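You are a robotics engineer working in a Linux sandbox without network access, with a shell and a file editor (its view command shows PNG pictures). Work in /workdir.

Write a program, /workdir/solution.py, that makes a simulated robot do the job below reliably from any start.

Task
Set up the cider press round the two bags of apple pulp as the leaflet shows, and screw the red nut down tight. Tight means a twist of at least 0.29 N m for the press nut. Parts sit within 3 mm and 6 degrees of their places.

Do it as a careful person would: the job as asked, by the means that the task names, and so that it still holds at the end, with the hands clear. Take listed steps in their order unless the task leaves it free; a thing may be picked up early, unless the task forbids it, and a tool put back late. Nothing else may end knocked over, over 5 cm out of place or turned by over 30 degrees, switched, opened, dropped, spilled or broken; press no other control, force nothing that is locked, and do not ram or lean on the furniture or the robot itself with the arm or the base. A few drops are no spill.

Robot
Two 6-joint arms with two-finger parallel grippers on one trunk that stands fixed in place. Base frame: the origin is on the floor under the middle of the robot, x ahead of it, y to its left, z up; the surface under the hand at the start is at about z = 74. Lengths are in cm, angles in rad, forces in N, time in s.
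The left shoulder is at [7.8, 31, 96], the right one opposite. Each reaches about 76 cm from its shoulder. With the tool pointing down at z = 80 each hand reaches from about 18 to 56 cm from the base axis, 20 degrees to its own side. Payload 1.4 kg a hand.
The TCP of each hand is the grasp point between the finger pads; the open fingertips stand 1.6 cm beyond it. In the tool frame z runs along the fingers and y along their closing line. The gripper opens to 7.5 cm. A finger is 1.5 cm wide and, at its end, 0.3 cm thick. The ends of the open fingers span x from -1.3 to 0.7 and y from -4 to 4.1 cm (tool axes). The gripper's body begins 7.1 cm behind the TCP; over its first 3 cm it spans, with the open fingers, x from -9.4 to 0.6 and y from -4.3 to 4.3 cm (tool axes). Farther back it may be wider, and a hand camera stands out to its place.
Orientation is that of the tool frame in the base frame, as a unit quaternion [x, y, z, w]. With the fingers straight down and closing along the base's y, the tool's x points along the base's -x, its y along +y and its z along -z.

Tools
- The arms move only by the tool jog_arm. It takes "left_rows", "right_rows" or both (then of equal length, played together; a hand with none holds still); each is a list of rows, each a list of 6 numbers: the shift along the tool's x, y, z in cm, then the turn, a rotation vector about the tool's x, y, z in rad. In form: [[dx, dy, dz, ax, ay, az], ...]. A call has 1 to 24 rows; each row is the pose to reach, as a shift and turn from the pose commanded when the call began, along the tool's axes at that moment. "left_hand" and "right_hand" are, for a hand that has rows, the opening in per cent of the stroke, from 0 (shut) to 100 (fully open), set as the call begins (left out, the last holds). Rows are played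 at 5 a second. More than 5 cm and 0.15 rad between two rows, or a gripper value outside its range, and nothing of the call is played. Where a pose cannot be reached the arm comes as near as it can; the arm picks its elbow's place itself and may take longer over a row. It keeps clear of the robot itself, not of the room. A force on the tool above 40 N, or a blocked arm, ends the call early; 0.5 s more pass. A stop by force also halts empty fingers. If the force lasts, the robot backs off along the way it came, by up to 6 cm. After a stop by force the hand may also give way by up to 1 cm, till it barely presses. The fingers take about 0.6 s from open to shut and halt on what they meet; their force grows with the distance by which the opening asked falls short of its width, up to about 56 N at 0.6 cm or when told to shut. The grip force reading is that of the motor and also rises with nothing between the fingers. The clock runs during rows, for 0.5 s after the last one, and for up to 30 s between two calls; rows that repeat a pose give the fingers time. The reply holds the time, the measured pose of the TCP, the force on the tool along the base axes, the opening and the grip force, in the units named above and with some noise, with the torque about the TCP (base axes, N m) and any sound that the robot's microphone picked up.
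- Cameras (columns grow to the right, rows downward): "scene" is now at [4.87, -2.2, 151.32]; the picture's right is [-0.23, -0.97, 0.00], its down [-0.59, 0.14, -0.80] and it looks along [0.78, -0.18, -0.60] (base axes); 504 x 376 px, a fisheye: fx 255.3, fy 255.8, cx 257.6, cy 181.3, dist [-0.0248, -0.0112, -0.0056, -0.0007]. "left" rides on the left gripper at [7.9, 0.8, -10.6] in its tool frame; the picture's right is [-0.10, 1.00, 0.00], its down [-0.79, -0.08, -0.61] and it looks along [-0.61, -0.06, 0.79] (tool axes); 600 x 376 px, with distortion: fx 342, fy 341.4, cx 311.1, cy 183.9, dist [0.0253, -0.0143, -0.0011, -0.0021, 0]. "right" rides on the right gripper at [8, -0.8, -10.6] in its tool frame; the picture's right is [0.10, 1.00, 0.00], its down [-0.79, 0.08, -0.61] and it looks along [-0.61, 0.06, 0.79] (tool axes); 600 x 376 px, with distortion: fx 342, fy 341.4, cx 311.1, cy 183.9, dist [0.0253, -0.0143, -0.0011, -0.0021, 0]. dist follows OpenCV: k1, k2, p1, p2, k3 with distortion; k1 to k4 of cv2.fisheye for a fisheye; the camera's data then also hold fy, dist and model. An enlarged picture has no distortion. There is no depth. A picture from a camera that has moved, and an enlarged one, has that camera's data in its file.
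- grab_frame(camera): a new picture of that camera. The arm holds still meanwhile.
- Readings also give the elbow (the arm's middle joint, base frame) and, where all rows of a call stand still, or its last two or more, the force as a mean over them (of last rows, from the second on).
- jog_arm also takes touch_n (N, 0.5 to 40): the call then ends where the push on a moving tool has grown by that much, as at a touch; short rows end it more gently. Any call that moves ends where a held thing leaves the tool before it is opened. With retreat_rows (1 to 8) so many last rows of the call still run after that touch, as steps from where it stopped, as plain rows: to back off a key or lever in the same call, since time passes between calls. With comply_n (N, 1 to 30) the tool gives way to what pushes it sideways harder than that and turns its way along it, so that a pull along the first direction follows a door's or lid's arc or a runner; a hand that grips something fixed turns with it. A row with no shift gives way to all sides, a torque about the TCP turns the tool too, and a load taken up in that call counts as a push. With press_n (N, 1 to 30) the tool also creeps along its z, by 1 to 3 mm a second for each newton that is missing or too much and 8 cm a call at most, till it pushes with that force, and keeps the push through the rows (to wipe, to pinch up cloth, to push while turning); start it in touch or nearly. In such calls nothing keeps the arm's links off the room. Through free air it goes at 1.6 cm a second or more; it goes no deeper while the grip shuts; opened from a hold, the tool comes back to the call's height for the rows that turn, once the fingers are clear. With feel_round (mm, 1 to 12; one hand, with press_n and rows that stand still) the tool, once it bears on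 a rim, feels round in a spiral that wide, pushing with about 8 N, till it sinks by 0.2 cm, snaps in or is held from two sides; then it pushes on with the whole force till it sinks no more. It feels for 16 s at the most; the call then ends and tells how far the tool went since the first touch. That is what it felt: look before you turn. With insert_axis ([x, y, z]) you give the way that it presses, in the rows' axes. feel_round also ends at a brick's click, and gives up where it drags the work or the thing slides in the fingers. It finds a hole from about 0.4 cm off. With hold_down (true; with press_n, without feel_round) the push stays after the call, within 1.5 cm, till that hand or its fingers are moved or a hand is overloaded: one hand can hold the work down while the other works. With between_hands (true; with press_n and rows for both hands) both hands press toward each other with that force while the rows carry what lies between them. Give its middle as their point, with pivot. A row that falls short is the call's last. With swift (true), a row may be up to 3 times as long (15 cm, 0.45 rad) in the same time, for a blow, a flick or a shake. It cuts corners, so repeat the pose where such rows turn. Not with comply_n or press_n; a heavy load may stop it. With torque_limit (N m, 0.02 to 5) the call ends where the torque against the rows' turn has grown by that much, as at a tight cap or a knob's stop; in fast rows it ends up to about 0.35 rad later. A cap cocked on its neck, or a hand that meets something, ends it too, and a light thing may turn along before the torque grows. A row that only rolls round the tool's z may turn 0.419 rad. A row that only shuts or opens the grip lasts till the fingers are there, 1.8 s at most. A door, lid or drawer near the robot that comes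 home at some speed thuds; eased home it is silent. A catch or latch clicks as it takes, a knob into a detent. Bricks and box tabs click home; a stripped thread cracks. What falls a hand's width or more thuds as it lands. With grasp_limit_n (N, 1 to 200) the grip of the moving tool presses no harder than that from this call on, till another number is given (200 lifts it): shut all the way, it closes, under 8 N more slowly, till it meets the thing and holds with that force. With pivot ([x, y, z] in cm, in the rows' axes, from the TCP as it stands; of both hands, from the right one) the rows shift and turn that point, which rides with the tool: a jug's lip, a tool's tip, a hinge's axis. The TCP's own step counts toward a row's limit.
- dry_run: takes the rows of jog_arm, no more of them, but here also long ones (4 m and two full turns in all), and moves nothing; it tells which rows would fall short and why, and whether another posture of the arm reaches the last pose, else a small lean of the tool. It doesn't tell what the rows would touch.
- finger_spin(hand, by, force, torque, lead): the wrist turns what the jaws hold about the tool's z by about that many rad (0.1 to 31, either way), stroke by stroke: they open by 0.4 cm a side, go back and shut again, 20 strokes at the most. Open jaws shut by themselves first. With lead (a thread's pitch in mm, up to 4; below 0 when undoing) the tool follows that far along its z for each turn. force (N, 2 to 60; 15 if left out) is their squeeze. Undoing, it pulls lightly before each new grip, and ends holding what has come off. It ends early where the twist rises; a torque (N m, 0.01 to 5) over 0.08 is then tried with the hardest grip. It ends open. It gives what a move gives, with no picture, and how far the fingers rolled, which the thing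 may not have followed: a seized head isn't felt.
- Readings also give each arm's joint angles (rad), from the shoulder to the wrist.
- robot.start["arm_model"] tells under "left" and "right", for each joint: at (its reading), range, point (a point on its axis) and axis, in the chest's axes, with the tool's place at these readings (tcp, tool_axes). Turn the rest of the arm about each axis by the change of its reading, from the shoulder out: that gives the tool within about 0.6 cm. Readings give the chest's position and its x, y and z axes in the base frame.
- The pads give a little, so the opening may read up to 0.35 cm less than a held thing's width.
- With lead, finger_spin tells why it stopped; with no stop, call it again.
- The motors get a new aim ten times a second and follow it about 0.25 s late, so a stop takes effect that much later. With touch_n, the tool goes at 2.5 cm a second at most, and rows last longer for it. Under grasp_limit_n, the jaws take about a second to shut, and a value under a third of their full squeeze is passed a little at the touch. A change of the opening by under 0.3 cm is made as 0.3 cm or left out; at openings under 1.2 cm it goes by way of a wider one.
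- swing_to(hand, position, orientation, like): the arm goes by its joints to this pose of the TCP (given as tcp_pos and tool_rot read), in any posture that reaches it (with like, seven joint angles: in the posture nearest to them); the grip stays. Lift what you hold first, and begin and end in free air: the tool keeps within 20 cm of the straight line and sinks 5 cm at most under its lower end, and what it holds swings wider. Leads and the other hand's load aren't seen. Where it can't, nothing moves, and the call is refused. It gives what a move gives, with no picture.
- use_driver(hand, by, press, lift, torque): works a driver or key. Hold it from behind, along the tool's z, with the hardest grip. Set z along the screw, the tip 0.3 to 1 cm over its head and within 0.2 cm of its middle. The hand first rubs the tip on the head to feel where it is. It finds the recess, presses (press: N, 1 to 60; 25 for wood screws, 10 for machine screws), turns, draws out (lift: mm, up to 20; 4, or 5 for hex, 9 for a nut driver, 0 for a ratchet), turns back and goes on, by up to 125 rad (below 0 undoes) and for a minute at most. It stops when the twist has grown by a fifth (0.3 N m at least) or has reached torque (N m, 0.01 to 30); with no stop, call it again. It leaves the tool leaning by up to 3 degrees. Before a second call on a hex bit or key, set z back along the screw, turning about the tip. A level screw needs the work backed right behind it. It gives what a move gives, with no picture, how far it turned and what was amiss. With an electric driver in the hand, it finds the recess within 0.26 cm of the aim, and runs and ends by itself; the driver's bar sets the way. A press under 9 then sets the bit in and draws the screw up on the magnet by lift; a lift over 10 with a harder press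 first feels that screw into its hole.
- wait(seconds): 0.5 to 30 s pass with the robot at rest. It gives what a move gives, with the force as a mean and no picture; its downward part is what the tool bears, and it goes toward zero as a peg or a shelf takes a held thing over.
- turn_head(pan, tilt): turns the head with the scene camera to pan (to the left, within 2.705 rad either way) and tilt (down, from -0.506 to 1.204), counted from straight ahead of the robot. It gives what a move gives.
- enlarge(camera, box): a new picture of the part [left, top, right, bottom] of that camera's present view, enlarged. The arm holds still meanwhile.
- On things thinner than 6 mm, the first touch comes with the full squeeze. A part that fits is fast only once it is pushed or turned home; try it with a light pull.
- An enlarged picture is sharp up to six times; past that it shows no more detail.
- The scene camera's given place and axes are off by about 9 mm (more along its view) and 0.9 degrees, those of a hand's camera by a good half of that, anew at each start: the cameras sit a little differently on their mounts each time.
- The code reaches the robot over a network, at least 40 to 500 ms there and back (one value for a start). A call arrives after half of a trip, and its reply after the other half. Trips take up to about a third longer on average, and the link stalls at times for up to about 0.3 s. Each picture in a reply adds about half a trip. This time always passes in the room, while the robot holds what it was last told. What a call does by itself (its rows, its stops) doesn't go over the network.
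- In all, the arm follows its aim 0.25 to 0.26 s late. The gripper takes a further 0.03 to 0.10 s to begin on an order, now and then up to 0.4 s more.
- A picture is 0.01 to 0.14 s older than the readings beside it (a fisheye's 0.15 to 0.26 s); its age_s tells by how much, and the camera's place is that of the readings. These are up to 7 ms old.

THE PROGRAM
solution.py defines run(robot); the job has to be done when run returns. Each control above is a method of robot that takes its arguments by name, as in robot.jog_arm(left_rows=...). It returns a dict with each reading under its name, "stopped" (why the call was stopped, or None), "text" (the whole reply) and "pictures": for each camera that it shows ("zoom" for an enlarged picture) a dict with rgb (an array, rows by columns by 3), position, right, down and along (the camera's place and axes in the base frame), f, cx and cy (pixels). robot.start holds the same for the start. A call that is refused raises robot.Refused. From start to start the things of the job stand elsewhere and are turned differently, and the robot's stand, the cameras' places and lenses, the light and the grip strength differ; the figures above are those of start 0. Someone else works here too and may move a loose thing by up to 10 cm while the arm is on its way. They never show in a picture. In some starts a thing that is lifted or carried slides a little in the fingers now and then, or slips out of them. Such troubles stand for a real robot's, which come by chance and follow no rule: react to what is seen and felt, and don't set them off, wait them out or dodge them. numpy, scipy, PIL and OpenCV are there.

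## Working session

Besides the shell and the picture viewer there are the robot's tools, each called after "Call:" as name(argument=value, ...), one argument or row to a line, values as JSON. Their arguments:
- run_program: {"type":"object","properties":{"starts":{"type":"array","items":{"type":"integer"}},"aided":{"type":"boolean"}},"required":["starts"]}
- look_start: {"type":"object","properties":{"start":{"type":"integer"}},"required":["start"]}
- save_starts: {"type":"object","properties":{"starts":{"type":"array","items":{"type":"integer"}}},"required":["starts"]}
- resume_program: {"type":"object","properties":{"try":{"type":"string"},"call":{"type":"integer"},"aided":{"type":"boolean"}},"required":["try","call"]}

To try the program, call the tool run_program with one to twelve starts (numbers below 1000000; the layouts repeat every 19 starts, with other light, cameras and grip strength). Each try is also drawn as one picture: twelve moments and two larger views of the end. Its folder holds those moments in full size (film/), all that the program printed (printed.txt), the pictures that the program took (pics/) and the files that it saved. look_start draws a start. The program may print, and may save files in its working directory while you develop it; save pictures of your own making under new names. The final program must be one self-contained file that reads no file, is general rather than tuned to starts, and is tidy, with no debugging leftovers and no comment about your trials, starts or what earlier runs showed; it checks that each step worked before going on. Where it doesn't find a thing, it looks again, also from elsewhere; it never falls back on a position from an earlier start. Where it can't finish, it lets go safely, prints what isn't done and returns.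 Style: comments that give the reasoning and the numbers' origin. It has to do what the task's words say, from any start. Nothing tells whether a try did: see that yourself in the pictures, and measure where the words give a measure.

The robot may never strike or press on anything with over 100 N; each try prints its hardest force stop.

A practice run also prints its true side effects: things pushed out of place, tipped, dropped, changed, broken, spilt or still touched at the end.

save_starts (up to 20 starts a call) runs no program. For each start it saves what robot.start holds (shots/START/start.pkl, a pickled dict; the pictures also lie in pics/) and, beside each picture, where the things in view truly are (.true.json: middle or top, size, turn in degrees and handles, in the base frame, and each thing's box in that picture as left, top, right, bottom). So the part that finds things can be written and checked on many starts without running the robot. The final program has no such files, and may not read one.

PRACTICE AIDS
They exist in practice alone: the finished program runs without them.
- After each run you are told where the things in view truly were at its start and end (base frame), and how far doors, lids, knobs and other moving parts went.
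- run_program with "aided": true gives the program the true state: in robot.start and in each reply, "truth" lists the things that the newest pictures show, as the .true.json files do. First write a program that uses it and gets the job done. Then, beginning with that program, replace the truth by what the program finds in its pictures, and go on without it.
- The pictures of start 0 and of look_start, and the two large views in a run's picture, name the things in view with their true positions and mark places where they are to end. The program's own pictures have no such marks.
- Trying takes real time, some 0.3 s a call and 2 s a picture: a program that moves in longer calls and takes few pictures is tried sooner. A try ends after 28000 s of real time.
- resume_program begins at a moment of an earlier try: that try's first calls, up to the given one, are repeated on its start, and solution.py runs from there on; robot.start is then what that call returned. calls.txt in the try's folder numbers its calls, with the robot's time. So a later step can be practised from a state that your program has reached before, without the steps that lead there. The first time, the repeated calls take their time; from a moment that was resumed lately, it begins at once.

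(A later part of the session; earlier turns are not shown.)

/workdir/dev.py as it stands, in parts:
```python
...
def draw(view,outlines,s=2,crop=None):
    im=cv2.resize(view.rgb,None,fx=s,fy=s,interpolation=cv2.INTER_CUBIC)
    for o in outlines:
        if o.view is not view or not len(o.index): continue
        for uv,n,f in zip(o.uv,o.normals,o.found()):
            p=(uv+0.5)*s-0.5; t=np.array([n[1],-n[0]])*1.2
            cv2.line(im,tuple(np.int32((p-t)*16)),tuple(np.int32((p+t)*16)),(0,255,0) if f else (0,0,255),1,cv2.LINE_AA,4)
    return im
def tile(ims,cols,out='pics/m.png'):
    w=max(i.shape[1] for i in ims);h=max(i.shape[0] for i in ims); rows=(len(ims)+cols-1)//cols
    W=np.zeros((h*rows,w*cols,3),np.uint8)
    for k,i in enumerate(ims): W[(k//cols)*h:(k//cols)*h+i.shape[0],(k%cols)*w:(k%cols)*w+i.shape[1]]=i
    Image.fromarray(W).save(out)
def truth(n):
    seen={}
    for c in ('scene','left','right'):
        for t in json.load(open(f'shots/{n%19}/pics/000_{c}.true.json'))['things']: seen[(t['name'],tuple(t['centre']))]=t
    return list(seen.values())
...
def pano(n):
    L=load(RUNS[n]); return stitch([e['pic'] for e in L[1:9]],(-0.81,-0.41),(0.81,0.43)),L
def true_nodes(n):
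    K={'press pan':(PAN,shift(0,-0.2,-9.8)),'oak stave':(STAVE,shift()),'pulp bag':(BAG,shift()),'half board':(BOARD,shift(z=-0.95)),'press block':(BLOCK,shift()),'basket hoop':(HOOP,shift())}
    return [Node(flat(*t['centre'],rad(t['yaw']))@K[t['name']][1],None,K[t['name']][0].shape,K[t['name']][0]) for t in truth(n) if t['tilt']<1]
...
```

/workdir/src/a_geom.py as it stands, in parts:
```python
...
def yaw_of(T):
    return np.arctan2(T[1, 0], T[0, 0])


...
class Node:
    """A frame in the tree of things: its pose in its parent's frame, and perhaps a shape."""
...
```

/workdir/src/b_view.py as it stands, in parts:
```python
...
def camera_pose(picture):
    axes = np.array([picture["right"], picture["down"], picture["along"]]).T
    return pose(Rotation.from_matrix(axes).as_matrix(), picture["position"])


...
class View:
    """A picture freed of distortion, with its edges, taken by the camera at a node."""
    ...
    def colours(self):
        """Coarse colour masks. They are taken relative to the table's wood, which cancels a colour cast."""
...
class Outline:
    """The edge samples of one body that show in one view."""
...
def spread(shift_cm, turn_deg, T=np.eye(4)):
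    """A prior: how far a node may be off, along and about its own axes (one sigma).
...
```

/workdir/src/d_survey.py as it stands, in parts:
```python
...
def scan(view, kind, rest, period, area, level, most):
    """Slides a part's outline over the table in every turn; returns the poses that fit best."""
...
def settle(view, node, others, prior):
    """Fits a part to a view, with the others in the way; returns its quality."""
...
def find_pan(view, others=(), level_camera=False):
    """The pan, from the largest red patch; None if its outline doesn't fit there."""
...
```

```bash
cd /workdir; cat src/c_parts.py src/d_survey.py dev.py
```

```text
# --------------------------------------------------------------------------
# The parts of the press. Their sizes are fitted to enlarged pictures of them;
# each part's origin is the middle of its box, with z up as it sits in the press.
# --------------------------------------------------------------------------

TABLE = 74.0            # the table's top
TRAY = TABLE + 0.4      # the floor of the trays
PAN_FLOOR = 3.0         # heights in the pan's frame: origin on the table under the spindle,
SLOT_TOP = 4.82         # y towards the tab
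SPINDLE_TOP = 19.7
SLOT_RING = 7.12        # the middle of the slots, from the spindle


def pan_shape():
    s = Shape(0.4)
    s.cylinder(11.2, 0, PAN_FLOOR - 0.02, rims=()).cylinder(11.23, PAN_FLOOR, 5.09, bore=10.89, rims=())
    s.arc(11.23, 5.09, 1)
    s.arc(10.89, 5.09, 1, -1)
    s.shade = 1
    for k in range(10):
        frame = flat(yaw=rad(36 * k))
        for y in (SLOT_RING - 0.8, SLOT_RING + 0.8):
            s.box((-1.7, y - 0.13, PAN_FLOOR), (1.7, y + 0.13, SLOT_TOP), frame=frame, edges=None)
            for side in (-1, 1):    # blur makes a bright wall look a little thicker than it is
                s.line((-1.7, y + side * 0.17, SLOT_TOP), (1.7, y + side * 0.17, SLOT_TOP),
                       EZ, side * EY, frame=frame)
        s.box((-0.35, 6.83, PAN_FLOOR), (0.35, 8.16, SLOT_TOP), frame=flat(yaw=rad(36 * k + 18)), edges="top")
    s.shade = 0
    s.cylinder(0.7, PAN_FLOOR, SPINDLE_TOP - 0.4, rims=(-1,))
    s.cylinder(0.56, SPINDLE_TOP - 0.4, SPINDLE_TOP, rims=(1,))
    s.box((-2.22, 11.1, 4.5), (2.22, 13.05, 4.9), edges="top")
    s.cylinder(0.65, 11.2, 13.0, frame=pose(rot(np.pi / 2 * EX), (0, 0, 3.94)), rims=(1,))
    return s.finish(21)


def bag_shape():
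    """A round cushion, cut flat 1 cm from its axis and domed above and below."""
    rings = []
    for z, r, chord in ((0, 4.2, 2.2), (0.45, 5.62, 1.12), (1.45, 5.82, 1.0),
                        (5.0, 5.85, 0.98), (6.2, 5.7, 1.13), (6.5, 4.2, 2.2)):
        a = np.linspace(np.arcsin(chord / r), np.pi - np.arcsin(chord / r), 13)
        rings.append(np.c_[0.985 * r * np.cos(a), r * np.sin(a) - 3.4, np.full(13, z - 3.25)])
    return Shape(0.4).loft(rings[1:-1]).hull(rings).finish(7.5)


def hoop_shape():
    s = Shape(0.4)
    s.cylinder(8.45, 0.6, 0.9, bore=6.89, rims=(1,)).cylinder(8.45, -0.9, 0.9, bore=8.1, rims=())
    s.arc(8.45, -0.9, -1)
    return s.finish(8.6)


def board_shape():
    s = Shape().half_disc(6.26, 0.9, -0.75, 0.75, frame=shift(y=-3.55))
    return s.box((-0.81, -1.7, 0.75), (0.81, 1.72, 2.55), 0.08).finish(7)


def nut_shape():
    s = Shape(0.2).cylinder(1.66, -1.38, 1.38, bore=0.755)
    for side in (-1, 1):
        s.cylinder(0.545, 1.6, 4.95, radius=0.2, frame=pose(rot(side * np.pi / 2 * EY), 0.52 * EZ), rims=(1,))
    return s.finish(5.2)


def box_shape(size, radius=0.0, bore=None):
    half = np.array(size) / 2
    return Shape().box(-half, half, radius, bore).finish(np.linalg.norm(half))


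def lying(turn, height):
    return pose(rot(rad(turn)), height * EZ)


class Kind:
    """What is known of one sort of part.

    rests: the ways it can lie, each with the angle after which it looks the same again.
    colour: which of a view's colour masks its pixels pass.
    hollow: whether one looks through it at its middle.
    sunk: the level up to which a holder may hide it while it stands.
    """

    def __init__(self, name, count, shape, colour, rests, hollow=False, sunk=None):
        self.name, self.count, self.shape, self.colour, self.rests = name, count, shape, colour, rests
        self.hollow, self.sunk, self.points = hollow, sunk, surface_points(shape)


def surface_points(shape, spacing=0.45):
    """Points on a shape's edges, about evenly spread: they stand for it in clearance tests."""
    E = shape.edges
    points = E[:, :3] + unit(E[:, 6:9] + E[:, 9:12]) * E[:, 12:13]
    return points[np.unique(np.rint(points / spacing), axis=0, return_index=True)[1]]


NO_TURN = (0, 0, 0)
PAN = Kind("pan", 1, pan_shape(), "red", [], hollow=True)
BAG = Kind("bag", 2, bag_shape(), "pale", [(lying(NO_TURN, 3.25), 360), (lying((90, 0, 0), 2.4), 180)])
STAVE = Kind("stave", 10, box_shape((3.45, 1.2, 9.0), 0.15), "wood",
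             [(lying(NO_TURN, 4.5), 180), (lying((90, 0, 0), 0.6), 180), (lying((0, 90, 0), 1.725), 180)],
             sunk=TRAY + 1.4)
HOOP = Kind("hoop", 1, hoop_shape(), "grey", [(lying(NO_TURN, 0.9), 1)], hollow=True)
BOARD = Kind("half board", 2, board_shape(), "pale", [(lying(NO_TURN, 0.75), 360)])
BLOCK = Kind("block", 2, box_shape((2.4, 8.57, 3.0), 0.08), "wood",
             [(lying(NO_TURN, 1.5), 180), (lying((0, 90, 0), 1.2), 180)])
CROSS = Kind("drilled block", 1, box_shape((10.4, 4.04, 2.15), bore=0.785), "pale",
             [(lying(NO_TURN, 1.075), 180), (lying((90, 0, 0), 2.02), 180)], hollow=True)
WASHER = Kind("washer", 1, Shape(0.2).cylinder(1.98, -0.465, 0.465, bore=0.78).finish(2.1), "grey",
              [(lying(NO_TURN, 0.465), 1)], hollow=True)
NUT = Kind("nut", 1, nut_shape(), "red", [(lying(NO_TURN, 1.38), 180)], hollow=True)
KINDS = (HOOP, BAG, BOARD, CROSS, BLOCK, STAVE, NUT, WASHER)


# --------------------------------------------------------------------------
# Finding the things on the table
# --------------------------------------------------------------------------

def fisheye_box(picture, low, high):
    """The box in a fisheye picture whose enlargement shows these tangents of the viewing angles."""
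    ab = np.dstack(np.meshgrid(*np.linspace(low, high, 5).T))
    r = np.maximum(np.linalg.norm(ab, axis=-1, keepdims=True), 1e-9)
    bent = np.arctan(r) * np.polyval(np.r_[picture["dist"][::-1], 1], np.arctan(r) ** 2)
    uv = ab * bent / r * [picture["f"], picture["fy"]] + [picture["cx"], picture["cy"]]
    box = [uv[:, 0, 0].max(), uv[0, :, 1].max(), uv[:, -1, 0].min(), uv[-1, :, 1].min()]
    return np.clip(np.rint(box), 0, picture["rgb"].shape[1::-1] * 2).astype(int).tolist()


def stitch(tiles, low, high, f=1120.0):
    """One picture from several enlargements; they share their axes, so each is only scaled and shifted."""
    size = tuple(np.rint(f * np.subtract(high, low)).astype(int))
    centre = -f * np.array(low)
    total = np.zeros(size[::-1] + (4,), np.float32)
    for tile in tiles:
        scale = f / tile["f"]
        M = np.c_[scale * np.eye(2), centre - scale * np.array([tile["cx"], tile["cy"]])]
        # Weights that fade towards each tile's border leave no seams.
        fade = np.outer(*(np.minimum(np.arange(n) + 1, n - np.arange(n)) for n in tile["rgb"].shape[:2]))
        weight = cv2.warpAffine(fade.astype(np.float32), M, size)[..., None] + 1e-6
        rgb = cv2.warpAffine(tile["rgb"], M, size, flags=cv2.INTER_CUBIC, borderMode=cv2.BORDER_REPLICATE)
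        total += weight * np.dstack([rgb, np.ones_like(weight)])
    rgb = np.rint(total[..., :3] / total[..., 3:]).astype(np.uint8)
    return dict(tiles[0], rgb=rgb, f=f, fy=f, cx=centre[0], cy=centre[1])


WORK_AREA = np.array([[16.0, -62.0], [86.0, 62.0]])     # as much of the table as the arms can reach


def scan(view, kind, rest, period, area, level, most):
    """Slides a part's outline over the table in every turn; returns the poses that fit best."""
    step, cells = 0.32, 44                      # patches of 14 cm: the part looks alike all over one
    patches = np.ceil((area[1] - area[0]) / (step * cells)).astype(int)
    offsets = (np.indices((cells, cells)).reshape(2, -1).T - (cells - 1) / 2) * step
    camera, colour = view.camera.world, view.colours[kind.colour]
    moved = (offsets @ camera[:2, :3]).astype(np.float32)
    # Turns lie so close that no point of the outline is more than about 0.3 cm off.
    width = np.linalg.norm(apply(rest, kind.points)[:, :2], axis=1).max()
    yaws = np.arange(0, rad(period), max(0.6 / width, rad(7.2)))
    best, best_yaw = np.zeros((2,) + tuple(patches * cells))
    node = Node(np.eye(4), kind=kind)
    for i, j in np.ndindex(*patches):
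        middle = area[0] + (np.array([i, j]) * cells + (cells - 1) / 2) * step
        tops = view.project(np.c_[middle + offsets, np.full(len(offsets), level + rest[2, 3])])
        likely = np.flatnonzero(view.inside(tops) & (colour[view.pixel(tops)] | kind.hollow))
        if not len(likely):
            continue
        scores = np.zeros((len(yaws), cells * cells))
        for yaw, score in zip(yaws, scores):
            node.T = flat(*middle, level, yaw) @ rest
            outline = Outline(view, node, [node], clip=False)
            order = np.random.default_rng(0).permutation(len(outline.index))[:80]
            points = apply(inv(camera), outline.points[order]).astype(np.float32)
            slack = np.float32(0.22 * view.f[0] / max(points[:, 2].mean(), 5))
            alive = likely
            for first, last in ((0, 7), (7, 20), (20, 80)):     # most places are given up early
                normals = outline.normals[order[first:last]].astype(np.float32)
                p = points[first:last] + moved[alive, None]
                uv = view.in_picture(p)
                near = 1 / (1 + (view.edge_distance(uv, normals) / slack) ** 2)
                if first:
                    near *= plain(view, uv, normals, slack, colour)
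                score[alive] += near.sum(1)
                alive = alive[score[alive] > 0.27 * last]
            score /= len(order)
        patch = np.s_[i * cells:(i + 1) * cells, j * cells:(j + 1) * cells]
        best[patch] = scores.max(0).reshape(cells, cells)
        best_yaw[patch] = yaws[scores.argmax(0)].reshape(cells, cells)
    peaks = np.argwhere((best == cv2.dilate(best, np.ones((5, 5)))) & (best > 0.25))
    peaks = peaks[np.argsort(-best[tuple(peaks.T)])][:most]
    return [flat(*(area[0] + peak * step), level, best_yaw[tuple(peak)]) @ rest for peak in peaks]


def plain(view, uv, normals, slack, colour):
    """Just inside a true outline lies the part's colour, and no second edge; in clutter, edges are everywhere."""
    inner = uv - 2.2 * slack * normals
    clear = np.minimum(view.edge_distance(inner, normals) / (1.5 * slack), 1)
    return (0.3 + 0.7 * colour[view.pixel(inner)]) * (0.2 + 0.8 * clear)


def quality(outline):
    """How well a part explains the picture, from 0 to 1."""
    view, found = outline.view, outline.found()
    weights = plain(view, outline.uv, outline.normals, 2.2, view.colours[outline.body.kind.colour])
    # The few extra samples in the divisor count against a part of which little shows.
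    return (found * np.where(outline.shade != 0, 1, weights)).sum() / (len(found) + 10)


def overlap(a, b):
    """How deep two parts reach into each other."""
    T = inv(a.world) @ b.world
    if np.linalg.norm(T[:3, 3]) > a.shape.reach + b.shape.reach:
        return 0.0
    # Points drawn in by a fifth also tell when two outlines coincide.
    return -min(one.shape.distance(apply(X, other.kind.points * scale)).min()
                for one, other, X in ((a, b, T), (b, a, inv(T)))
                for scale in ((1,) if other.kind.hollow else (1, 0.8, 0.3)))


def settle(view, node, others, prior):
    """Fits a part to a view, with the others in the way; returns its quality."""
    mean = node.T
    search([Outline(view, node, others + [node])], node, prior, tries=300)
    outline = Outline(view, node, others + [node])
    refine([outline], {node: prior}, {node: mean}, (2.0, 1.5, 1.0))
    return quality(outline)


def detect(view, wanted, known, area=WORK_AREA, level=TRAY, fallen=False, least=0.45):
    """Finds parts in a view: of each kind as many as `wanted` says, besides the known bodies."""
    def prior(node):
        lean = 8 if fallen else 0
        return spread((0.3, 0.3, 1.0 if fallen else 0.0), (lean, lean, 6), node.T)

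    trials = {}
    for kind, number in wanted.items():
        for rest, period in kind.rests[:None if fallen else 1] * (number > 0):
            for T in scan(view, kind, rest, period, area, level, 8 + 4 * number):
                node = Node(T, kind=kind)
                trials[node] = settle(view, node, known, prior(node))
    found, wanted = [], dict(wanted)
    trials = {node: q for node, q in trials.items() if all(overlap(node, b) < 0.3 for b in known if b.kind)}
    while trials and max(trials.values()) > least:
        # The best goes first; those near it are judged anew, as it may hide some of them.
        best = max(trials, key=trials.get)
        best.q = trials.pop(best)
        found.append(best)
        wanted[best.kind] -= 1
        for node in list(trials):
            if gap(node.T, best.T)[0] < 12 and overlap(node, best) < 0.3:
                trials[node] = settle(view, node, known + found, prior(node))
            if overlap(node, best) > 0.3 or not wanted[node.kind] and not DEBUG:
                del trials[node]
        if DEBUG:
            detect.rest.update({n: q for n, q in trials.items() if not wanted[n.kind]})
            trials = {n: q for n, q in trials.items() if wanted[n.kind]}
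    return found


def find_pan(view, others=(), level_camera=False):
    """The pan, from the largest red patch; None if its outline doesn't fit there."""
    red = view.colours["red"].reshape(view.size[::-1]).astype(np.uint8)
    count, labels, stats, _ = cv2.connectedComponentsWithStats(cv2.morphologyEx(red, cv2.MORPH_CLOSE, np.ones((15, 15))))
    if count < 2:
        return None
    uv = np.argwhere(labels == 1 + stats[1:, cv2.CC_STAT_AREA].argmax())[::7, ::-1]
    ground = view.on_level(uv.astype(float), TABLE + 4.5)[:, :2]
    middle = (ground.min(0) + ground.max(0)) / 2
    poses = scan(view, PAN, np.eye(4), 36, middle + [[-7], [7]], TABLE, 1)
    if not poses:
        return None
    pan = Node(poses[0], kind=PAN)
    bodies = list(others) + [pan]
    # With the camera not yet levelled, the pan seems tilted, and nearer or farther than it is.
    sight = pan.T[:3, :3].T @ unit(pan.T[:3, 3] - view.camera.world[:3, 3])
    loose = np.c_[spread((0.3, 0.3, 0), (1, 1, 3)), 1.5 * np.r_[sight, 0, 0, 0]]
    prior = loose if level_camera else spread((0.3, 0.3, 0), (0, 0, 3))
    for scale in (1, 0.3):
        search([Outline(view, pan, bodies)], pan, scale * prior)
    refine([Outline(view, pan, bodies)], {pan: prior})
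    # The ten slots look alike, so only the tab and the spout tell which way it faces.
    turns = [pan.T @ flat(yaw=rad(36 * k)) for k in range(10)]

    def ends_found(T):
        outline = Outline(view, Node(T, kind=PAN), list(others) + [Node(T, kind=PAN)])
        return (outline.found() & (np.abs(PAN.shape.edges[outline.index, 1]) > 11.4)).sum()

    pan.T = max(turns, key=ends_found)
    outline = Outline(view, pan, bodies)
    refine([outline], {pan: prior})
    if agreement([outline])[0] < 0.55:
        return None
    if level_camera:
        eye = view.camera.T[:3, 3]
        upright = pose(rot(np.cross(pan.T[:3, 2], EZ)))
        C = shift(*eye) @ upright @ shift(*-eye)
        C = shift(z=TABLE - (C @ pan.T)[2, 3]) @ C
        view.camera.T, pan.T = C @ view.camera.T, C @ pan.T
    return pan
import pickle, time, glob, sys, json
from PIL import Image
PIXEL_MIDDLE=0.0
def load(f):
    L=pickle.load(open(f,'rb'))
    for e in L:
        if 'pic' in e and e['pic']['rgb'].ndim<3: e['pic']['rgb']=cv2.imdecode(e['pic']['rgb'],1)
    return L
def draw(view,outlines,s=2,crop=None):
    im=cv2.resize(view.rgb,None,fx=s,fy=s,interpolation=cv2.INTER_CUBIC)
    for o in outlines:
        if o.view is not view or not len(o.index): continue
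        for uv,n,f in zip(o.uv,o.normals,o.found()):
            p=(uv+0.5)*s-0.5; t=np.array([n[1],-n[0]])*1.2
            cv2.line(im,tuple(np.int32((p-t)*16)),tuple(np.int32((p+t)*16)),(0,255,0) if f else (0,0,255),1,cv2.LINE_AA,4)
    return im
def tile(ims,cols,out='pics/m.png'):
    w=max(i.shape[1] for i in ims);h=max(i.shape[0] for i in ims); rows=(len(ims)+cols-1)//cols
    W=np.zeros((h*rows,w*cols,3),np.uint8)
    for k,i in enumerate(ims): W[(k//cols)*h:(k//cols)*h+i.shape[0],(k%cols)*w:(k%cols)*w+i.shape[1]]=i
    Image.fromarray(W).save(out)
def truth(n):
    seen={}
    for c in ('scene','left','right'):
        for t in json.load(open(f'shots/{n%19}/pics/000_{c}.true.json'))['things']: seen[(t['name'],tuple(t['centre']))]=t
    return list(seen.values())
np.set_printoptions(precision=3,suppress=True,linewidth=170)
RUNS={n:f'runs/009_start{n}/log.pkl' for n in (19,22,23,26,27,28,29,31,33,34,36)}; RUNS.update({n:f'runs/014_start{n}/log.pkl' for n in (32,35,37)})
def pano(n):
    L=load(RUNS[n]); return stitch([e['pic'] for e in L[1:9]],(-0.81,-0.41),(0.81,0.43)),L
def true_nodes(n):
    K={'press pan':(PAN,shift(0,-0.2,-9.8)),'oak stave':(STAVE,shift()),'pulp bag':(BAG,shift()),'half board':(BOARD,shift(z=-0.95)),'press block':(BLOCK,shift()),'basket hoop':(HOOP,shift())}
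    return [Node(flat(*t['centre'],rad(t['yaw']))@K[t['name']][1],None,K[t['name']][0].shape,K[t['name']][0]) for t in truth(n) if t['tilt']<1]
def meas(r,h): return pose(Rotation.from_quat(r[h+'_tool_rot']).as_matrix(),r[h+'_tcp_pos'])
```

```bash
cd /workdir; cat exp/base.py exp/kin.py exp/dettest.py exp/fingerfit.py exp/e7.py; ls runs; ls data pics; cat mont.py
```

```text
import time, pickle, cv2
import numpy as np
from scipy.spatial.transform import Rotation as Rot
np.set_printoptions(precision=3,suppress=True,linewidth=170)
def pose(R=np.eye(3),p=(0,0,0)):
    T=np.eye(4);T[:3,:3]=R;T[:3,3]=p;return T
def rv(v): return Rot.from_rotvec(v).as_matrix()
def logR(R): return Rot.from_matrix(R).as_rotvec()
DOWN=np.diag([-1.,1,-1])
def meas(r,h): return pose(Rot.from_quat(r[h+'_tool_rot']).as_matrix(),r[h+'_tcp_pos'])
def tool(p,yaw=0,pitch=0,roll=0):
    return pose(rv([0,0,np.radians(yaw)])@rv([0,-np.radians(pitch),0])@rv([np.radians(roll),0,0])@DOWN,p)
class B:
    def __init__(s,robot):
        s.robot=robot; s.r=robot.start; s.cmd={h:meas(robot.start,h) for h in('left','right')}; s.log=[]
    def go(s,h,T,step=3,hold=1,**kw):
        D=np.linalg.inv(s.cmd[h])@T
        v=np.r_[D[:3,3],logR(D[:3,:3])]
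        n=max(1,int(np.ceil(max(np.linalg.norm(v[:3])/step,np.linalg.norm(v[3:])/0.14))))
        if n+hold>24:
            s.go(h,s.cmd[h]@pose(rv(v[3:]/2),v[:3]/2),step,0,**kw); return s.go(h,T,step,hold,**kw)
        rows=[(v*(i+1)/n).tolist() for i in range(n)]+[v.tolist()]*hold
        t=time.time()
        s.r=s.robot.jog_arm(**{h+'_rows':rows},**kw)
        s.cmd[h]=T.copy()
        s.rep(h,time.time()-t)
        return s.r
    def rep(s,h,dt=0):
        M=meas(s.r,h);T=s.cmd[h]
        if getattr(s,'quiet',0) and np.linalg.norm(M[:3,3]-T[:3,3])<0.8 and not s.r['stopped']: return
        print('%s t=%.1f real %.1f cmd'%(h[0],s.r['clock'],dt),T[:3,3],'err',M[:3,3]-T[:3,3],np.degrees(logR(M[:3,:3]@T[:3,:3].T)).round(1),'F',s.r[h+'_force'],s.r[h+'_gripper_width'],s.r['stopped'],list(s.r.get('pictures',{})))
    def swing(s,h,T,**kw):
        t=time.time()
        s.r=s.robot.swing_to(hand=h,position=T[:3,3].tolist(),orientation=Rot.from_matrix(T[:3,:3]).as_quat().tolist(),**kw)
        s.cmd[h]=T.copy(); s.rep(h,time.time()-t); return s.r
    def pic(s,cam,box=None):
        t=time.time()
        r=s.robot.grab_frame(camera=cam) if box is None else s.robot.enlarge(camera=cam,box=[int(b) for b in box])
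        p=list(r['pictures'].values())[0]
        s.log.append(dict(cam=cam,box=box,pic={**p,'rgb':cv2.imencode('.jpg',p['rgb'],[cv2.IMWRITE_JPEG_QUALITY,95,cv2.IMWRITE_JPEG_SAMPLING_FACTOR,cv2.IMWRITE_JPEG_SAMPLING_FACTOR_444])[1]},read={k:v for k,v in s.r.items() if k not in('pictures','arm_model')},truth=r.get('truth'),cmd={h:T.copy() for h,T in s.cmd.items()},text=r['text']))
        return p
    def save(s): pickle.dump(s.log,open('log.pkl','wb'))

def load(f):
    L=pickle.load(open(f,'rb'))
    for e in L:
        if e['pic']['rgb'].ndim<3: e['pic']['rgb']=cv2.imdecode(e['pic']['rgb'],1)
    return L
UPPER,FORE,WRIST,BEND=26.4,25.22,7.4,0.2403
WP=np.array([-4.4,0,-16.62])
SIDE={'left':1,'right':-1}
LIM=np.array([[-2.58,3.02],[-1.536,2.059],[0.035,3.054],[-1.536,1.536],[0.035,3.107],[-2.059,2.059]])
def fk(h,q):
    s=SIDE[h]; R1=rv([0,0,-s*q[0]]); th=q[1]+q[2]+q[3]
    d=lambda a: np.array([np.sin(a),0,np.cos(a)])
    W=np.array([6,30*s,96.])+R1@(np.array([2.,0,0])+UPPER*d(q[1])+FORE*d(q[1]+q[2]-BEND)+WRIST*d(th))
    R=R1@rv([0,th-np.pi,0])@rv([s*(q[4]-np.pi/2),0,0])@DOWN@rv([0,0,-s*q[5]])
    return pose(R,W-R@WP)
def ik(h,T):
    s=SIDE[h]; T=np.asarray(T); R=T[...,:3,:3]
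    W=T[...,:3,3]+R@WP-np.array([6,30*s,96.])
    az=np.arctan2(W[...,1],W[...,0]); c,n=np.cos(az),np.sin(az)
    loc=lambda v:(c*v[...,0]+n*v[...,1],-n*v[...,0]+c*v[...,1],v[...,2])
    zx,zy,zz=loc(R[...,2]); th=np.arctan2(zx,zz)%(2*np.pi)
    a6=np.arcsin(np.clip(zy,-1,1))
    fx,fz=-np.cos(th),np.sin(th)
    xx,xy,xz=loc(R[...,0]); yx,yy,yz=loc(R[...,1])
    a7=np.arctan2(fx*yx+fz*yz,-(fx*xx+fz*xz))
    r=np.hypot(W[...,0],W[...,1])-2-WRIST*np.sin(th); z=W[...,2]-WRIST*np.cos(th)
    ce=(r*r+z*z-UPPER**2-FORE**2)/(2*UPPER*FORE); e=np.arccos(np.clip(ce,-1,1))
    q2=np.arctan2(r,z)-np.arctan2(FORE*np.sin(e),UPPER+FORE*np.cos(e))
    q=np.stack([-s*az,q2,e+BEND,th-q2-e-BEND,np.pi/2+s*a6,-s*a7],-1)
    m=np.minimum(q-LIM[:,0],LIM[:,1]-q).min(-1)
    return q,np.where(ce<1,np.minimum(m,e),1-ce)
def jq(r,h): return np.array(r[h+'_joint angles'])[[0,1,3,4,5,6]]
def jgo(b,h,T,**kw):
    q0=ik(h,b.cmd[h])[0]; q1=ik(h,T)[0]
    n=1
    while True:
        P=[fk(h,q0+(q1-q0)*i/n) for i in range(n+1)]
        if all(np.linalg.norm(A[:3,3]-C[:3,3])<4 and np.linalg.norm(logR(A[:3,:3].T@C[:3,:3]))<0.125 for A,C in zip(P,P[1:])): break
        n+=1
    P=P[1:]+[P[-1]]
    while P:
        C,P=P[:14],P[14:]
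        D=[np.linalg.inv(b.cmd[h])@X for X in C]
        b.r=b.robot.jog_arm(**{h+'_rows':[np.r_[X[:3,3],logR(X[:3,:3])].tolist() for X in D]},**kw)
        b.cmd[h]=C[-1]
    b.rep(h)
def fish(p,X):
    v=np.array([p['right'],p['down'],p['along']])@(np.array(X)-p['position'])
    r=np.hypot(v[0],v[1]); t=np.arctan2(r,v[2]); k=p['dist']
    td=t*(1+k[0]*t**2+k[1]*t**4+k[2]*t**6+k[3]*t**8)
    return np.array([p['cx']+p['f']*td*v[0]/r,p['cy']+p['fy']*td*v[1]/r])
def szoom(b,p,X,half):
    u=fish(p,X); s=p['f']*half/np.linalg.norm(np.array(X)-p['position'])
    return b.pic('scene',np.clip([u[0]-s,u[1]-s,u[0]+s,u[1]+s],0,[504,376,504,376]))
import glob
for f in sorted(glob.glob('src/*.py'))+['dev.py']: exec(open(f).read())
ims=[]
for n in [int(a) for a in sys.argv[1:]] or RUNS:
    t0=time.time(); P,L=pano(n); cam=Node(camera_pose(P)); v=View(P,cam); m=cam.T.copy()
    DEBUG=1; detect.rest={}; pan=find_pan(v,level_camera=True); F=[pan]+detect(v,{k:k.count for k in KINDS},[pan],least=0.3); t1=time.time()
    print(n,'%.1fs'%(t1-t0),' '.join('%s:%s'%(k.name[:5],','.join('%.0f'%(100*f.q) for f in F if f.kind is k)) for k in KINDS),[(k.kind.name,round(q,2)) for k,q in sorted([a for a in detect.rest.items() if all(overlap(a[0],f)<0.3 for f in F)],key=lambda a:-a[1])[:2]],'pan %.2f'%agreement([Outline(v,pan,F)])[0])
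    T=true_nodes(n); C=pan.T@inv([t for t in T if t.kind is PAN][0].T)
    for t in T:
        X=C@t.T; e,a=min([(np.linalg.norm(f.T[:2,3]-X[:2,3]),abs(np.degrees(wrap(2*(yaw_of(f.T)-yaw_of(X))))/2)*(t.kind is not HOOP)) for f in F if f.kind is t.kind]+[(99,0)])
        if e>0.7 or a>5: print('   MISS',t.kind.name,t.T[:2,3],'%.1f %.0f'%(e,a))
    ims.append(draw(v,[Outline(v,f,F) for f in F],1)[150:850,150:1750])
tile(ims[:2],1) if len(ims)<3 else 0
for f in ('src/a_geom.py','src/b_view.py','dev.py','exp/ba.py'): exec(open(f).read())
ZS=[1.6,0.4,-1.1,-2.6,-4.1,-5.3]
F={}
for i,(a,b,c,d) in enumerate(zip([-0.35,-1.4,-2.9,-4.5,-6.6,-9.3],[0,0,0.02,0.08,0.15,0.2],[0.2,0.4,0.7,1.15,1.75,2.25],[0,0,0.02,0.08,0.15,0.2])):
    F.update({f'xf{i}':a,f'yi{i}':b,f'yo{i}':c,f'yn{i}':d,f'xn{i}':0.65})
F.update(zt=1.6)
def finger(D,s):
    sh=Shape(0.15); Z=[D['zt']]+ZS[1:]
    far=[np.array([D[f'xf{i}'],s*D[f'yi{i}'],z]) for i,z in enumerate(Z)]
    nin=[np.array([D[f'xn{i}'],s*D[f'yn{i}'],z]) for i,z in enumerate(Z)]
    out=[np.array([D[f'xn{i}'],s*D[f'yo{i}'],z]) for i,z in enumerate(Z)]
    for i in range(5):
        sh.hull([p for j in (i,i+1) for p in (far[j],nin[j],out[j],[far[j][0],out[j][1],Z[j]])])
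        t=unit(far[i+1]-far[i]); sh.line(far[i],far[i+1],-s*EY,unit(np.cross(EY,t)*np.sign(np.cross(EY,t)[2])))
        sh.line(nin[i],nin[i+1],-s*EY,EX,crease=False)
        t=unit(out[i+1]-out[i]); m=np.cross(EX,t); sh.line(out[i],out[i+1],unit(m*np.sign(m[1]*s)),EX,crease=False)
    sh.line(far[0],nin[0],-s*EY,EZ); sh.line(nin[0],out[0],EX,EZ)
    sh.hull([p for z in(-5.3,-7.1) for p in itertools.product((-9.4,0.65),(s*0.2,s*2.4),(z,))])
    return sh.finish(13)
def fbuild(D): return {'f1':finger(D,1),'f-1':finger(D,-1)}
PALM=Shape().box((-9.4,-4.3,-8.7),(0.7,4.3,-6.2),edges=None).finish(14)
def rig(D,hand,w,S=None):
    S=S or fbuild(D)
    return [Node(shift(y=s*w/2),hand,S[f'f{s}'],f'f{s}') for s in (1,-1)]+[Node(np.eye(4),hand,PALM,'palm')]
if __name__=='__main__':
    items=[];priors={};means={};S=fbuild(F);cams=[]
    def add(h,es):
        hand=Node(np.eye(4)); cam=Node(inv(meas(es[0][1],h))@camera_pose(es[0][0]),hand); means[cam]=cam.T.copy(); priors[cam]=spread(0.45,0.3)
        its=[(View(p,cam),rig(F,hand,r[h+'_gripper_width'],S)) for p,r in es]
        for pr in (spread(0.5,0.3),spread(0.3,0.3),spread(0.1,0.3)): search([Outline(v,b,bs) for v,bs in its for b in bs[:2]],cam,pr)
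        for v,bs in its: items.append((v,bs[:2],bs))
        cams.append((h,cam))
    for n in (4,9):
        L=load(f'runs/007_start{n}/log.pkl')
        for h,i in (('left',-19),('right',-14)): add(h,[(e['pic'],e['read']) for e in L[i:i+3]+L[(11 if h=='left' else 45):][:6]])
    for n in range(19):
        s=pickle.load(open(f'shots/{n}/start.pkl','rb'))
        for h in('left','right'): add(h,[(s['pictures'][h],s)])
    outs=bundle(items,priors,F,list(F),fbuild,means,(6,4,3,2,2,1.5,1.2,1,1),0.1)
    E=np.array([np.r_[c.T[:3,3]-means[c][:3,3],np.degrees(to_row(inv(means[c])@c.T)[3:])] for h,c in cams])
    print(E[:4]);print(E.mean(0),E.std(0)); print(np.array([agreement([o for o in outs if o.view.camera is c])[0] for h,c in cams]).round(2))
    print(means[cams[0][1]],means[cams[1][1]],means[cams[2][1]][:3,3],means[cams[3][1]][:3,3])
    pickle.dump((F,[c.T for h,c in cams[:4]]),open('data/finger.pkl','wb'))
    tile([draw(items[i][0],outs,1.6) for i in (0,12,13,45)],2)
def fisheye_pixels(picture, rays):
    r = np.hypot(rays[..., 0], rays[..., 1])
    angle = np.arctan2(r, rays[..., 2])
    bent = angle * np.polyval(np.r_[picture["dist"][::-1], 1], angle ** 2)
    return rays[..., :2] * (bent / np.maximum(r, 1e-9))[..., None] * [picture["f"], picture["fy"]] + [picture["cx"], picture["cy"]]
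def window_box(picture,low,high):
    a,b=np.meshgrid(*np.linspace(low,high,5).T)
    uv=fisheye_pixels(picture,np.dstack([a,b,np.ones_like(a)]))
    return [uv[:,0,0].max(),uv[0,:,1].max(),uv[:,-1,0].min(),uv[-1,:,1].min()]
def run(robot):
    b=B(robot); b.quiet=1; b.rep=lambda *a:None
    park={h:tool([22,47*s,100],45*s) for h,s in SIDE.items()}
    for h in SIDE: jgo(b,h,park[h])
    robot.turn_head(pan=0,tilt=1.0)
    sp=b.pic('scene')
    for y in (-0.2,0.22):
        for x in (-0.6,-0.2,0.2,0.6):
            b.pic('scene',window_box(sp,[x-0.225,y-0.225],[x+0.225,y+0.225]))
    b.pic('left'); b.pic('right'); b.save()
    D=[]; h='left'
    def note(tag): D.append((tag,b.r['clock'],ik(h,b.cmd[h])[0],jq(b.r,h),b.cmd[h].copy(),meas(b.r,h),b.r[h+'_force']))
    def rows(Ts,tag,waits=0):
        X=[np.linalg.inv(b.cmd[h])@T for T in Ts]
        b.r=robot.jog_arm(left_rows=[np.r_[x[:3,3],logR(x[:3,:3])].tolist() for x in X]); b.cmd[h]=Ts[-1]; note(tag)
        for i in range(waits): b.r=robot.wait(seconds=0.5+i); note('w')
    for P in (tool([48,26,97],-10,15),tool([60,26,97],-10,35)):
        jgo(b,h,P); note('go'); at=lambda x,y,z:pose(p=[x,y,z])@P
        for d in ((0,0,-2),(0,0,0),(0,0,-2),(-2,2,-2),(0,0,0)):
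            rows([at(*d)],'step',2)
        for a,c in ((0,-2),(-2,0),(0,-2),(-2,0)):
            rows([at(0,0,z) for z in np.linspace(a,c,11)[1:]],'ramp',1)
        for z in list(np.arange(-0.15,-1.9,-0.15))+list(np.arange(-1.65,0.01,0.15)): rows([at(0,0,z)],'fine')
        for y in list(np.arange(-0.1,-0.85,-0.1))+list(np.arange(-0.7,0.01,0.1)): rows([at(0,y,0)],'finey')
        for sgn in (1,-1,1):
            rows([at(0,0,sgn*1.5)],'pre'); q=ik(h,P)[0]
            rows([fk(h,q+sgn*0.025*(1-i//2/11)*(-1)**(i//2)*np.array([.5,1,-1,1,1,1])) for i in range(22)]+[P,P],'dither',1)
    pickle.dump(D,open('fric.pkl','wb'))
002_start3
003_start3
004_start18
005_start18
006_start4
006_start9
007_start4
007_start9
008_start1
008_start11
008_start13
008_start16
008_start18
008_start2
008_start5
008_start6
009_start19
009_start22
009_start23
009_start26
009_start27
009_start28
009_start29
009_start31
009_start33
009_start34
009_start36
010_start22
011_start22
012_start22
013_start22
014_start22
014_start32
014_start35
014_start37
data:
all.pkl
finger.pkl

pics:
m.png
m1.png
m2.png
p.png
import sys
from PIL import Image, ImageDraw
def mont(files,out,cols,scale=1.0):
    ims=[Image.open(f).convert('RGB') for f in files]
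    ims=[i.resize((int(i.width*scale),int(i.height*scale)),Image.LANCZOS) for i in ims]
    w=max(i.width for i in ims);h=max(i.height for i in ims)
    rows=(len(ims)+cols-1)//cols
    W=Image.new('RGB',(w*cols,h*rows))
    d=ImageDraw.Draw(W)
    for k,i in enumerate(ims):
        W.paste(i,((k%cols)*w,(k//cols)*h)); d.text(((k%cols)*w+2,(k//cols)*h+2),files[k].split('/')[-1],fill=(255,255,0))
    W.save(out)
if __name__=='__main__':
    mont(sys.argv[4:],sys.argv[1],int(sys.argv[2]),float(sys.argv[3]))
```

View /workdir/start0/pics/000_scene.png

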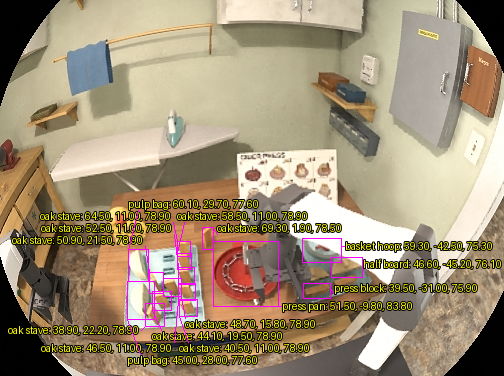

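```bash
cd /workdir; export OMP_NUM_THREADS=1 OPENBLAS_NUM_THREADS=1; python3 exp/dettest.py 19 26; cat > /tmp/t.py <<'E'
import glob
for f in sorted(glob.glob('src/*.py'))+['dev.py']: exec(open(f).read())
for n in range(19):
    T=truth(n)
    print(n,' | '.join('%s '%k[-5:]+' '.join('(%.0f,%.0f,%.0f)'%(t['centre'][0],t['centre'][1],t['yaw']) for t in T if t['name']==k) for k in ('press pan','pulp bag','basket hoop','oak stave')))
E
python3 /tmp/t.py
```

```text
19 15.4s hoop:78 bag:84,68 half :82,33 drill:83 block:89,86 stave:89,87,85,78,81,76,75,69,69,84 nut:84 washe:85 [('hoop', np.float64(0.78)), ('stave', np.float64(0.69))] pan 0.93
   MISS stave [44.1 19.5] 5.7 1
   MISS stave [40.5 11. ] 0.2 5
   MISS stave [58.5 11. ] 0.1 8
   MISS half board [ 46.6 -45.2] 13.4 0
26 16.1s hoop:81 bag:82,81 half :86,80 drill:77 block:86,81 stave:87,84,84,84,83,82,76,74,72,63 nut:82 washe:82 [('hoop', np.float64(0.8)), ('stave', np.float64(0.61))] pan 0.92
   MISS stave [41.5 13. ] 6.3 84
0 s pan (52,-10,-87) | p bag (60,30,14) (45,28,0) |  hoop (59,-42,-90) | stave (49,16,-80) (39,22,156) (51,22,-156) (44,20,100) (69,2,-50) (40,11,-90) (46,11,-90) (52,11,-90) (58,11,-90) (64,11,-90)
1 s pan (48,-0,-89) | p bag (55,37,-2) (38,40,-169) |  hoop (54,-32,-90) | stave (49,32,-158) (38,28,122) (45,28,109) (53,27,-92) (59,27,-92) (35,21,-92) (43,18,-104) (39,23,-133) (53,20,-92) (56,22,85)
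2 s pan (38,-14,-94) | p bag (45,23,0) (31,23,-55) |  hoop (44,-48,-90) | stave (23,12,67) (32,13,-90) (38,13,-90) (41,14,-117) (55,-4,66) (26,6,-90) (29,4,58) (41,4,81) (44,6,-90) (48,4,118)
3 s pan (57,0,-94) | p bag (62,34,174) (51,42,-5) |  hoop (59,-32,-90) | stave (44,25,-15) (41,38,47) (38,31,68) (58,28,-90) (64,28,-90) (44,20,-91) (46,21,-90) (55,21,110) (50,20,-70) (71,15,-177)
4 s pan (37,-4,-90) | p bag (45,35,-30) (25,32,76) |  hoop (44,-38,-90) | stave (35,34,-93) (22,21,83) (34,29,-163) (42,20,8) (47,23,-99) (26,16,-90) (33,19,135) (38,16,-90) (44,16,-90) (56,6,25)
5 s pan (57,-8,88) | p bag (62,28,-53) (45,28,0) |  hoop (59,-42,-90) | stave (39,20,-98) (42,16,67) (52,23,3) (47,36,177) (68,15,73) (40,11,-90) (46,11,-90) (52,11,-90) (50,14,93) (64,11,-90)
6 s pan (43,4,-92) | p bag (50,42,64) (30,44,169) |  hoop (49,-28,-90) | stave (32,37,155) (43,39,-100) (42,51,-111) (39,39,13) (53,32,-91) (29,26,-91) (35,25,-91) (41,25,-91) (44,27,-114) (64,19,93)
7 s pan (46,-14,-88) | p bag (55,23,0) (42,24,0) |  hoop (54,-48,-90) | stave (50,30,-176) (42,13,-90) (50,14,-81) (54,13,-90) (66,-3,-91) (33,6,131) (42,6,-90) (47,9,-175) (54,6,-90) (62,13,-71)
8 s pan (40,-1,-90) | p bag (51,37,-82) (28,38,36) |  hoop (44,-32,-90) | stave (25,30,176) (41,31,72) (42,41,8) (34,28,107) (46,25,-88) (25,20,-91) (31,20,-91) (37,20,-91) (43,20,-91) (62,13,-37)
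9 s pan (47,-3,-86) | p bag (54,34,-1) (36,32,1) |  hoop (54,-36,-87) | stave (44,24,-101) (40,24,-91) (52,29,-7) (52,24,-91) (56,22,104) (34,18,-91) (40,18,-91) (46,17,-91) (52,17,-91) (67,11,6)
10 s pan (53,-6,-90) | p bag (53,33,99) (40,33,0) |  hoop (54,-38,-90) | stave (42,26,153) (30,31,-86) (48,23,-90) (54,23,-90) (56,24,-93) (50,14,74) (39,19,167) (46,13,156) (54,16,-90) (62,13,-164)
11 s pan (46,-11,-87) | p bag (55,30,-51) (43,29,-90) |  hoop (54,-42,-90) | stave (32,27,-28) (49,20,-134) (36,16,96) (37,24,120) (72,6,124) (31,9,87) (48,12,-95) (45,12,-89) (51,12,-89) (57,12,-89)
12 s pan (36,-11,-90) | p bag (49,28,-144) (27,28,16) |  hoop (44,-42,-90) | stave (22,15,105) (40,17,-78) (28,19,67) (40,33,176) (55,1,49) (40,12,-85) (32,11,-90) (38,11,-90) (44,11,-90) (45,15,173)
13 s pan (52,-16,-94) | p bag (59,25,0) (44,25,0) |  hoop (59,-48,-90) | stave (44,18,-123) (49,17,-55) (52,15,-90) (37,19,-83) (77,2,57) (40,8,-90) (46,8,-90) (50,7,106) (58,8,-90) (62,9,69)
14 s pan (39,1,-90) | p bag (49,38,-61) (30,40,4) |  hoop (44,-30,-87) | stave (41,36,-72) (26,34,140) (32,34,0) (38,32,-8) (50,28,-90) (26,21,-90) (40,23,91) (36,15,137) (44,21,-90) (55,12,-170)
15 s pan (42,-8,86) | p bag (45,28,0) (30,28,0) |  hoop (44,-42,-90) | stave (33,36,160) (32,18,-90) (36,20,-108) (43,22,124) (50,18,-90) (26,11,-90) (40,14,114) (36,15,151) (44,11,-90) (53,15,-91)
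16 s pan (41,5,-87) | p bag (51,43,-96) (30,43,0) |  hoop (45,-27,-87) | stave (23,36,37) (29,51,-11) (37,48,-179) (38,38,174) (50,33,-90) (26,26,-90) (32,26,-90) (38,26,-90) (36,20,150) (53,26,-90)
17 s pan (40,-2,-94) | p bag (52,36,171) (28,35,73) |  hoop (50,-36,-92) | stave (46,30,-19) (36,24,-91) (45,26,-126) (37,34,38) (54,23,-91) (30,17,-91) (36,16,-91) (44,16,97) (48,16,-91) (65,11,13)
18 s pan (32,-9,-88) | p bag (40,28,0) (25,28,0) |  hoop (39,-42,-90) | stave (20,22,59) (26,18,-90) (30,20,-70) (37,23,160) (44,18,-90) (20,11,-90) (26,11,-90) (24,12,98) (38,11,-90) (47,13,-30)
```

View /workdir/pics/m.png

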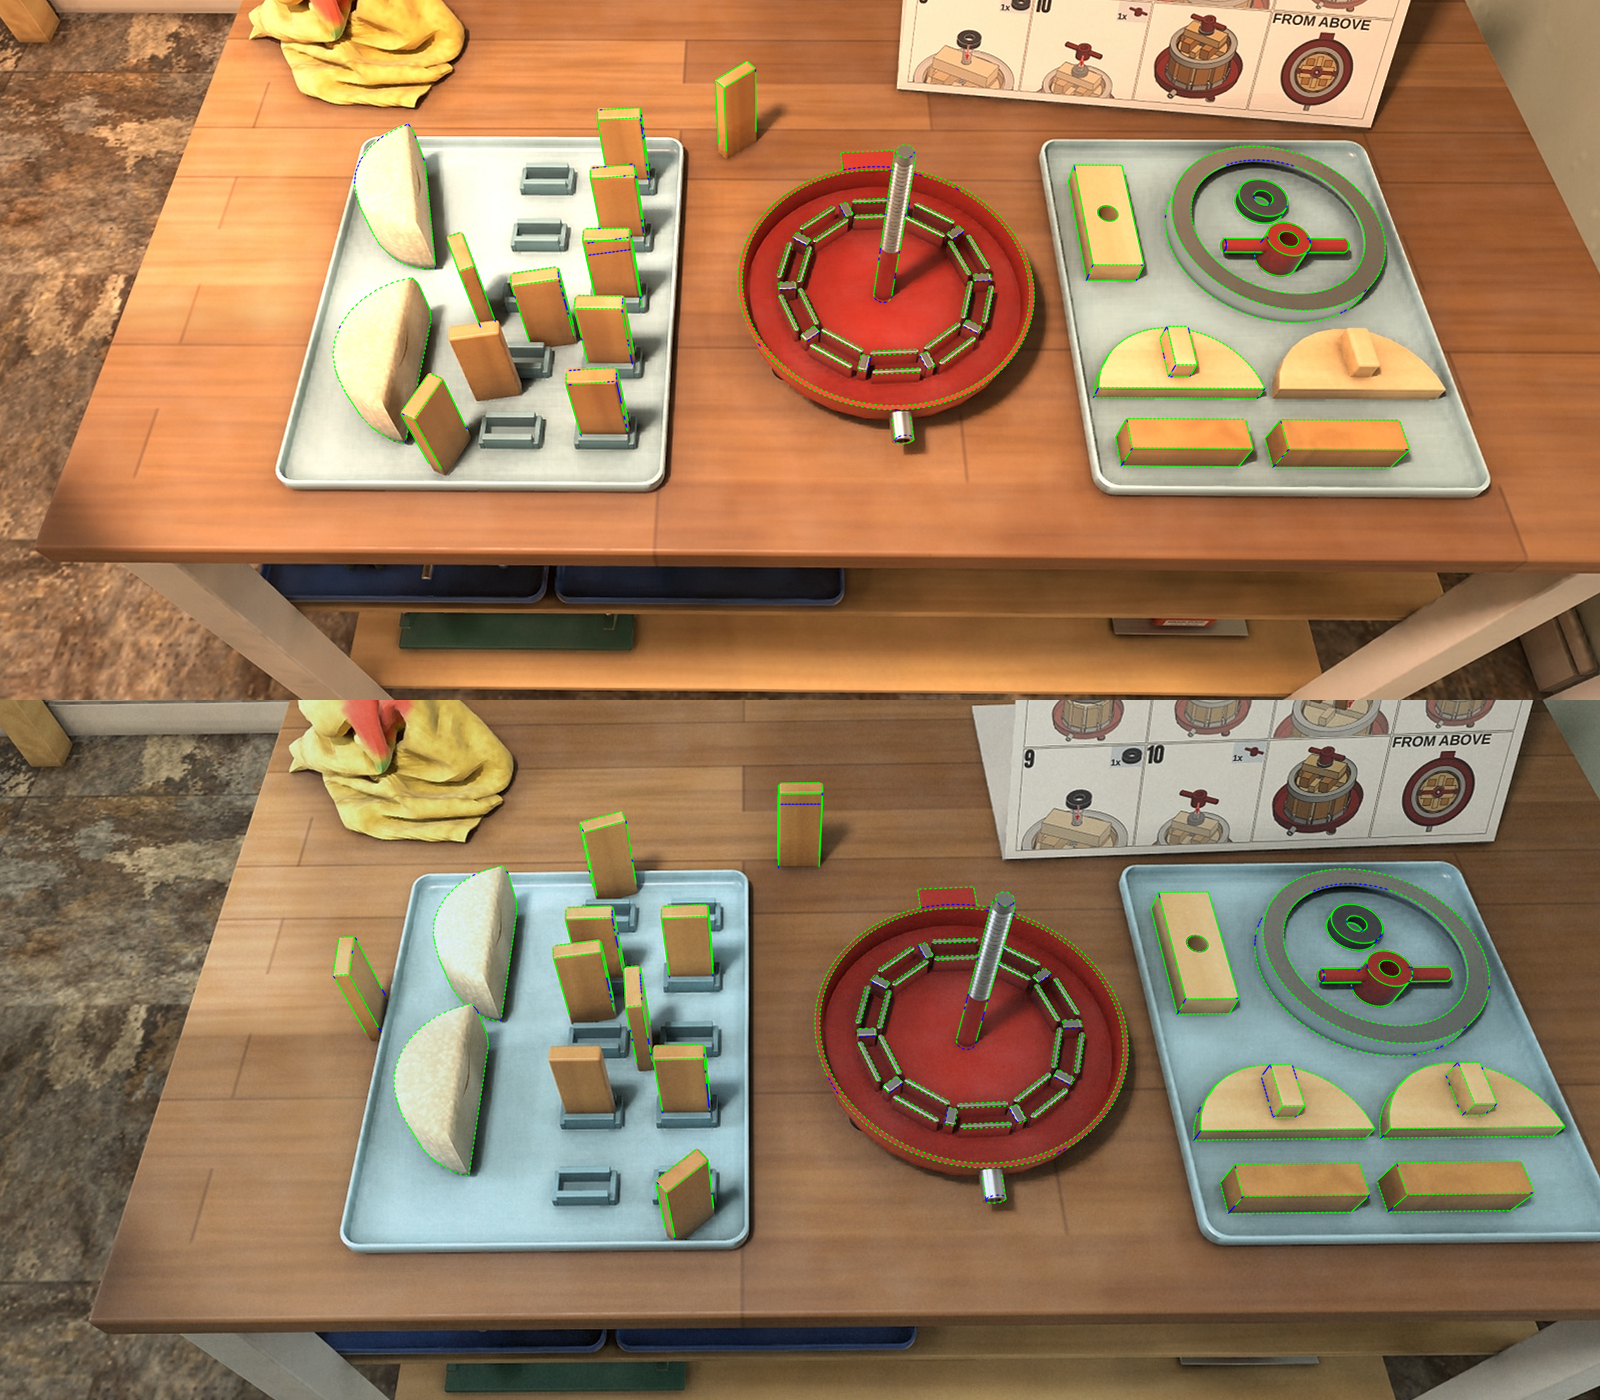

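```bash
cd /workdir; export OMP_NUM_THREADS=1 OPENBLAS_NUM_THREADS=1; cat > /tmp/t.py <<'E'
import glob
for f in sorted(glob.glob('src/*.py'))+['dev.py']: exec(open(f).read())
ims=[]
for n,kind,xy in ((19,STAVE,(44.1,19.5)),(26,STAVE,(41.5,13)),(19,BOARD,(46.6,-45.2)),(29,STAVE,(47.5,23))):
    P,L=pano(n); cam=Node(camera_pose(P)); v=View(P,cam)
    pan=find_pan(v,level_camera=True)
    T=true_nodes(n); C=pan.T@inv([t for t in T if t.kind is PAN][0].T)
    t=min([t for t in T if t.kind is kind],key=lambda t:np.linalg.norm(t.T[:2,3]-xy)); t.T=C@t.T
    S=scan(v,kind,*kind.rests[0],WORK_AREA,TRAY,200)
    print([(i,(s[:3,3]-t.T[:3,3]).round(1),round(np.degrees(yaw_of(s)-yaw_of(t.T)))) for i,s in enumerate(S) if gap(s,t.T)[0]<3],len(S))
    print('q',settle(v,t,[pan],spread((0.3,0.3,0),(0,0,6),t.T)))
    o=Outline(v,t,[t]); im=draw(v,[o],1); m=v.colours[kind.colour].reshape(im.shape[:2]); im[~m]=im[~m]//2+np.uint8([0,0,100]); im[v.ridge]=im[v.ridge]//2
    c=o.uv.mean(0).astype(int); ims.append(cv2.resize(im[c[1]-110:c[1]+110,c[0]-110:c[0]+110],None,fx=2,fy=2))
tile(ims,4)
E
python3 /tmp/t.py
```

```text
[(5, array([-0.1,  0.1,  0. ]), -3)] 200
q 0.690896694294431
[(5, array([-0.4, -0. ,  0. ]), 187)] 200
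q 0.7294641995324498
[(23, array([-0.3, -0.8, -0. ]), -11)] 200
q 0.7745606099087823
[(8, array([-0.5, -0. , -0. ]), 207), (185, array([ 2.7, -0. , -0. ]), 110)] 200
q 0.7835784433426055
```

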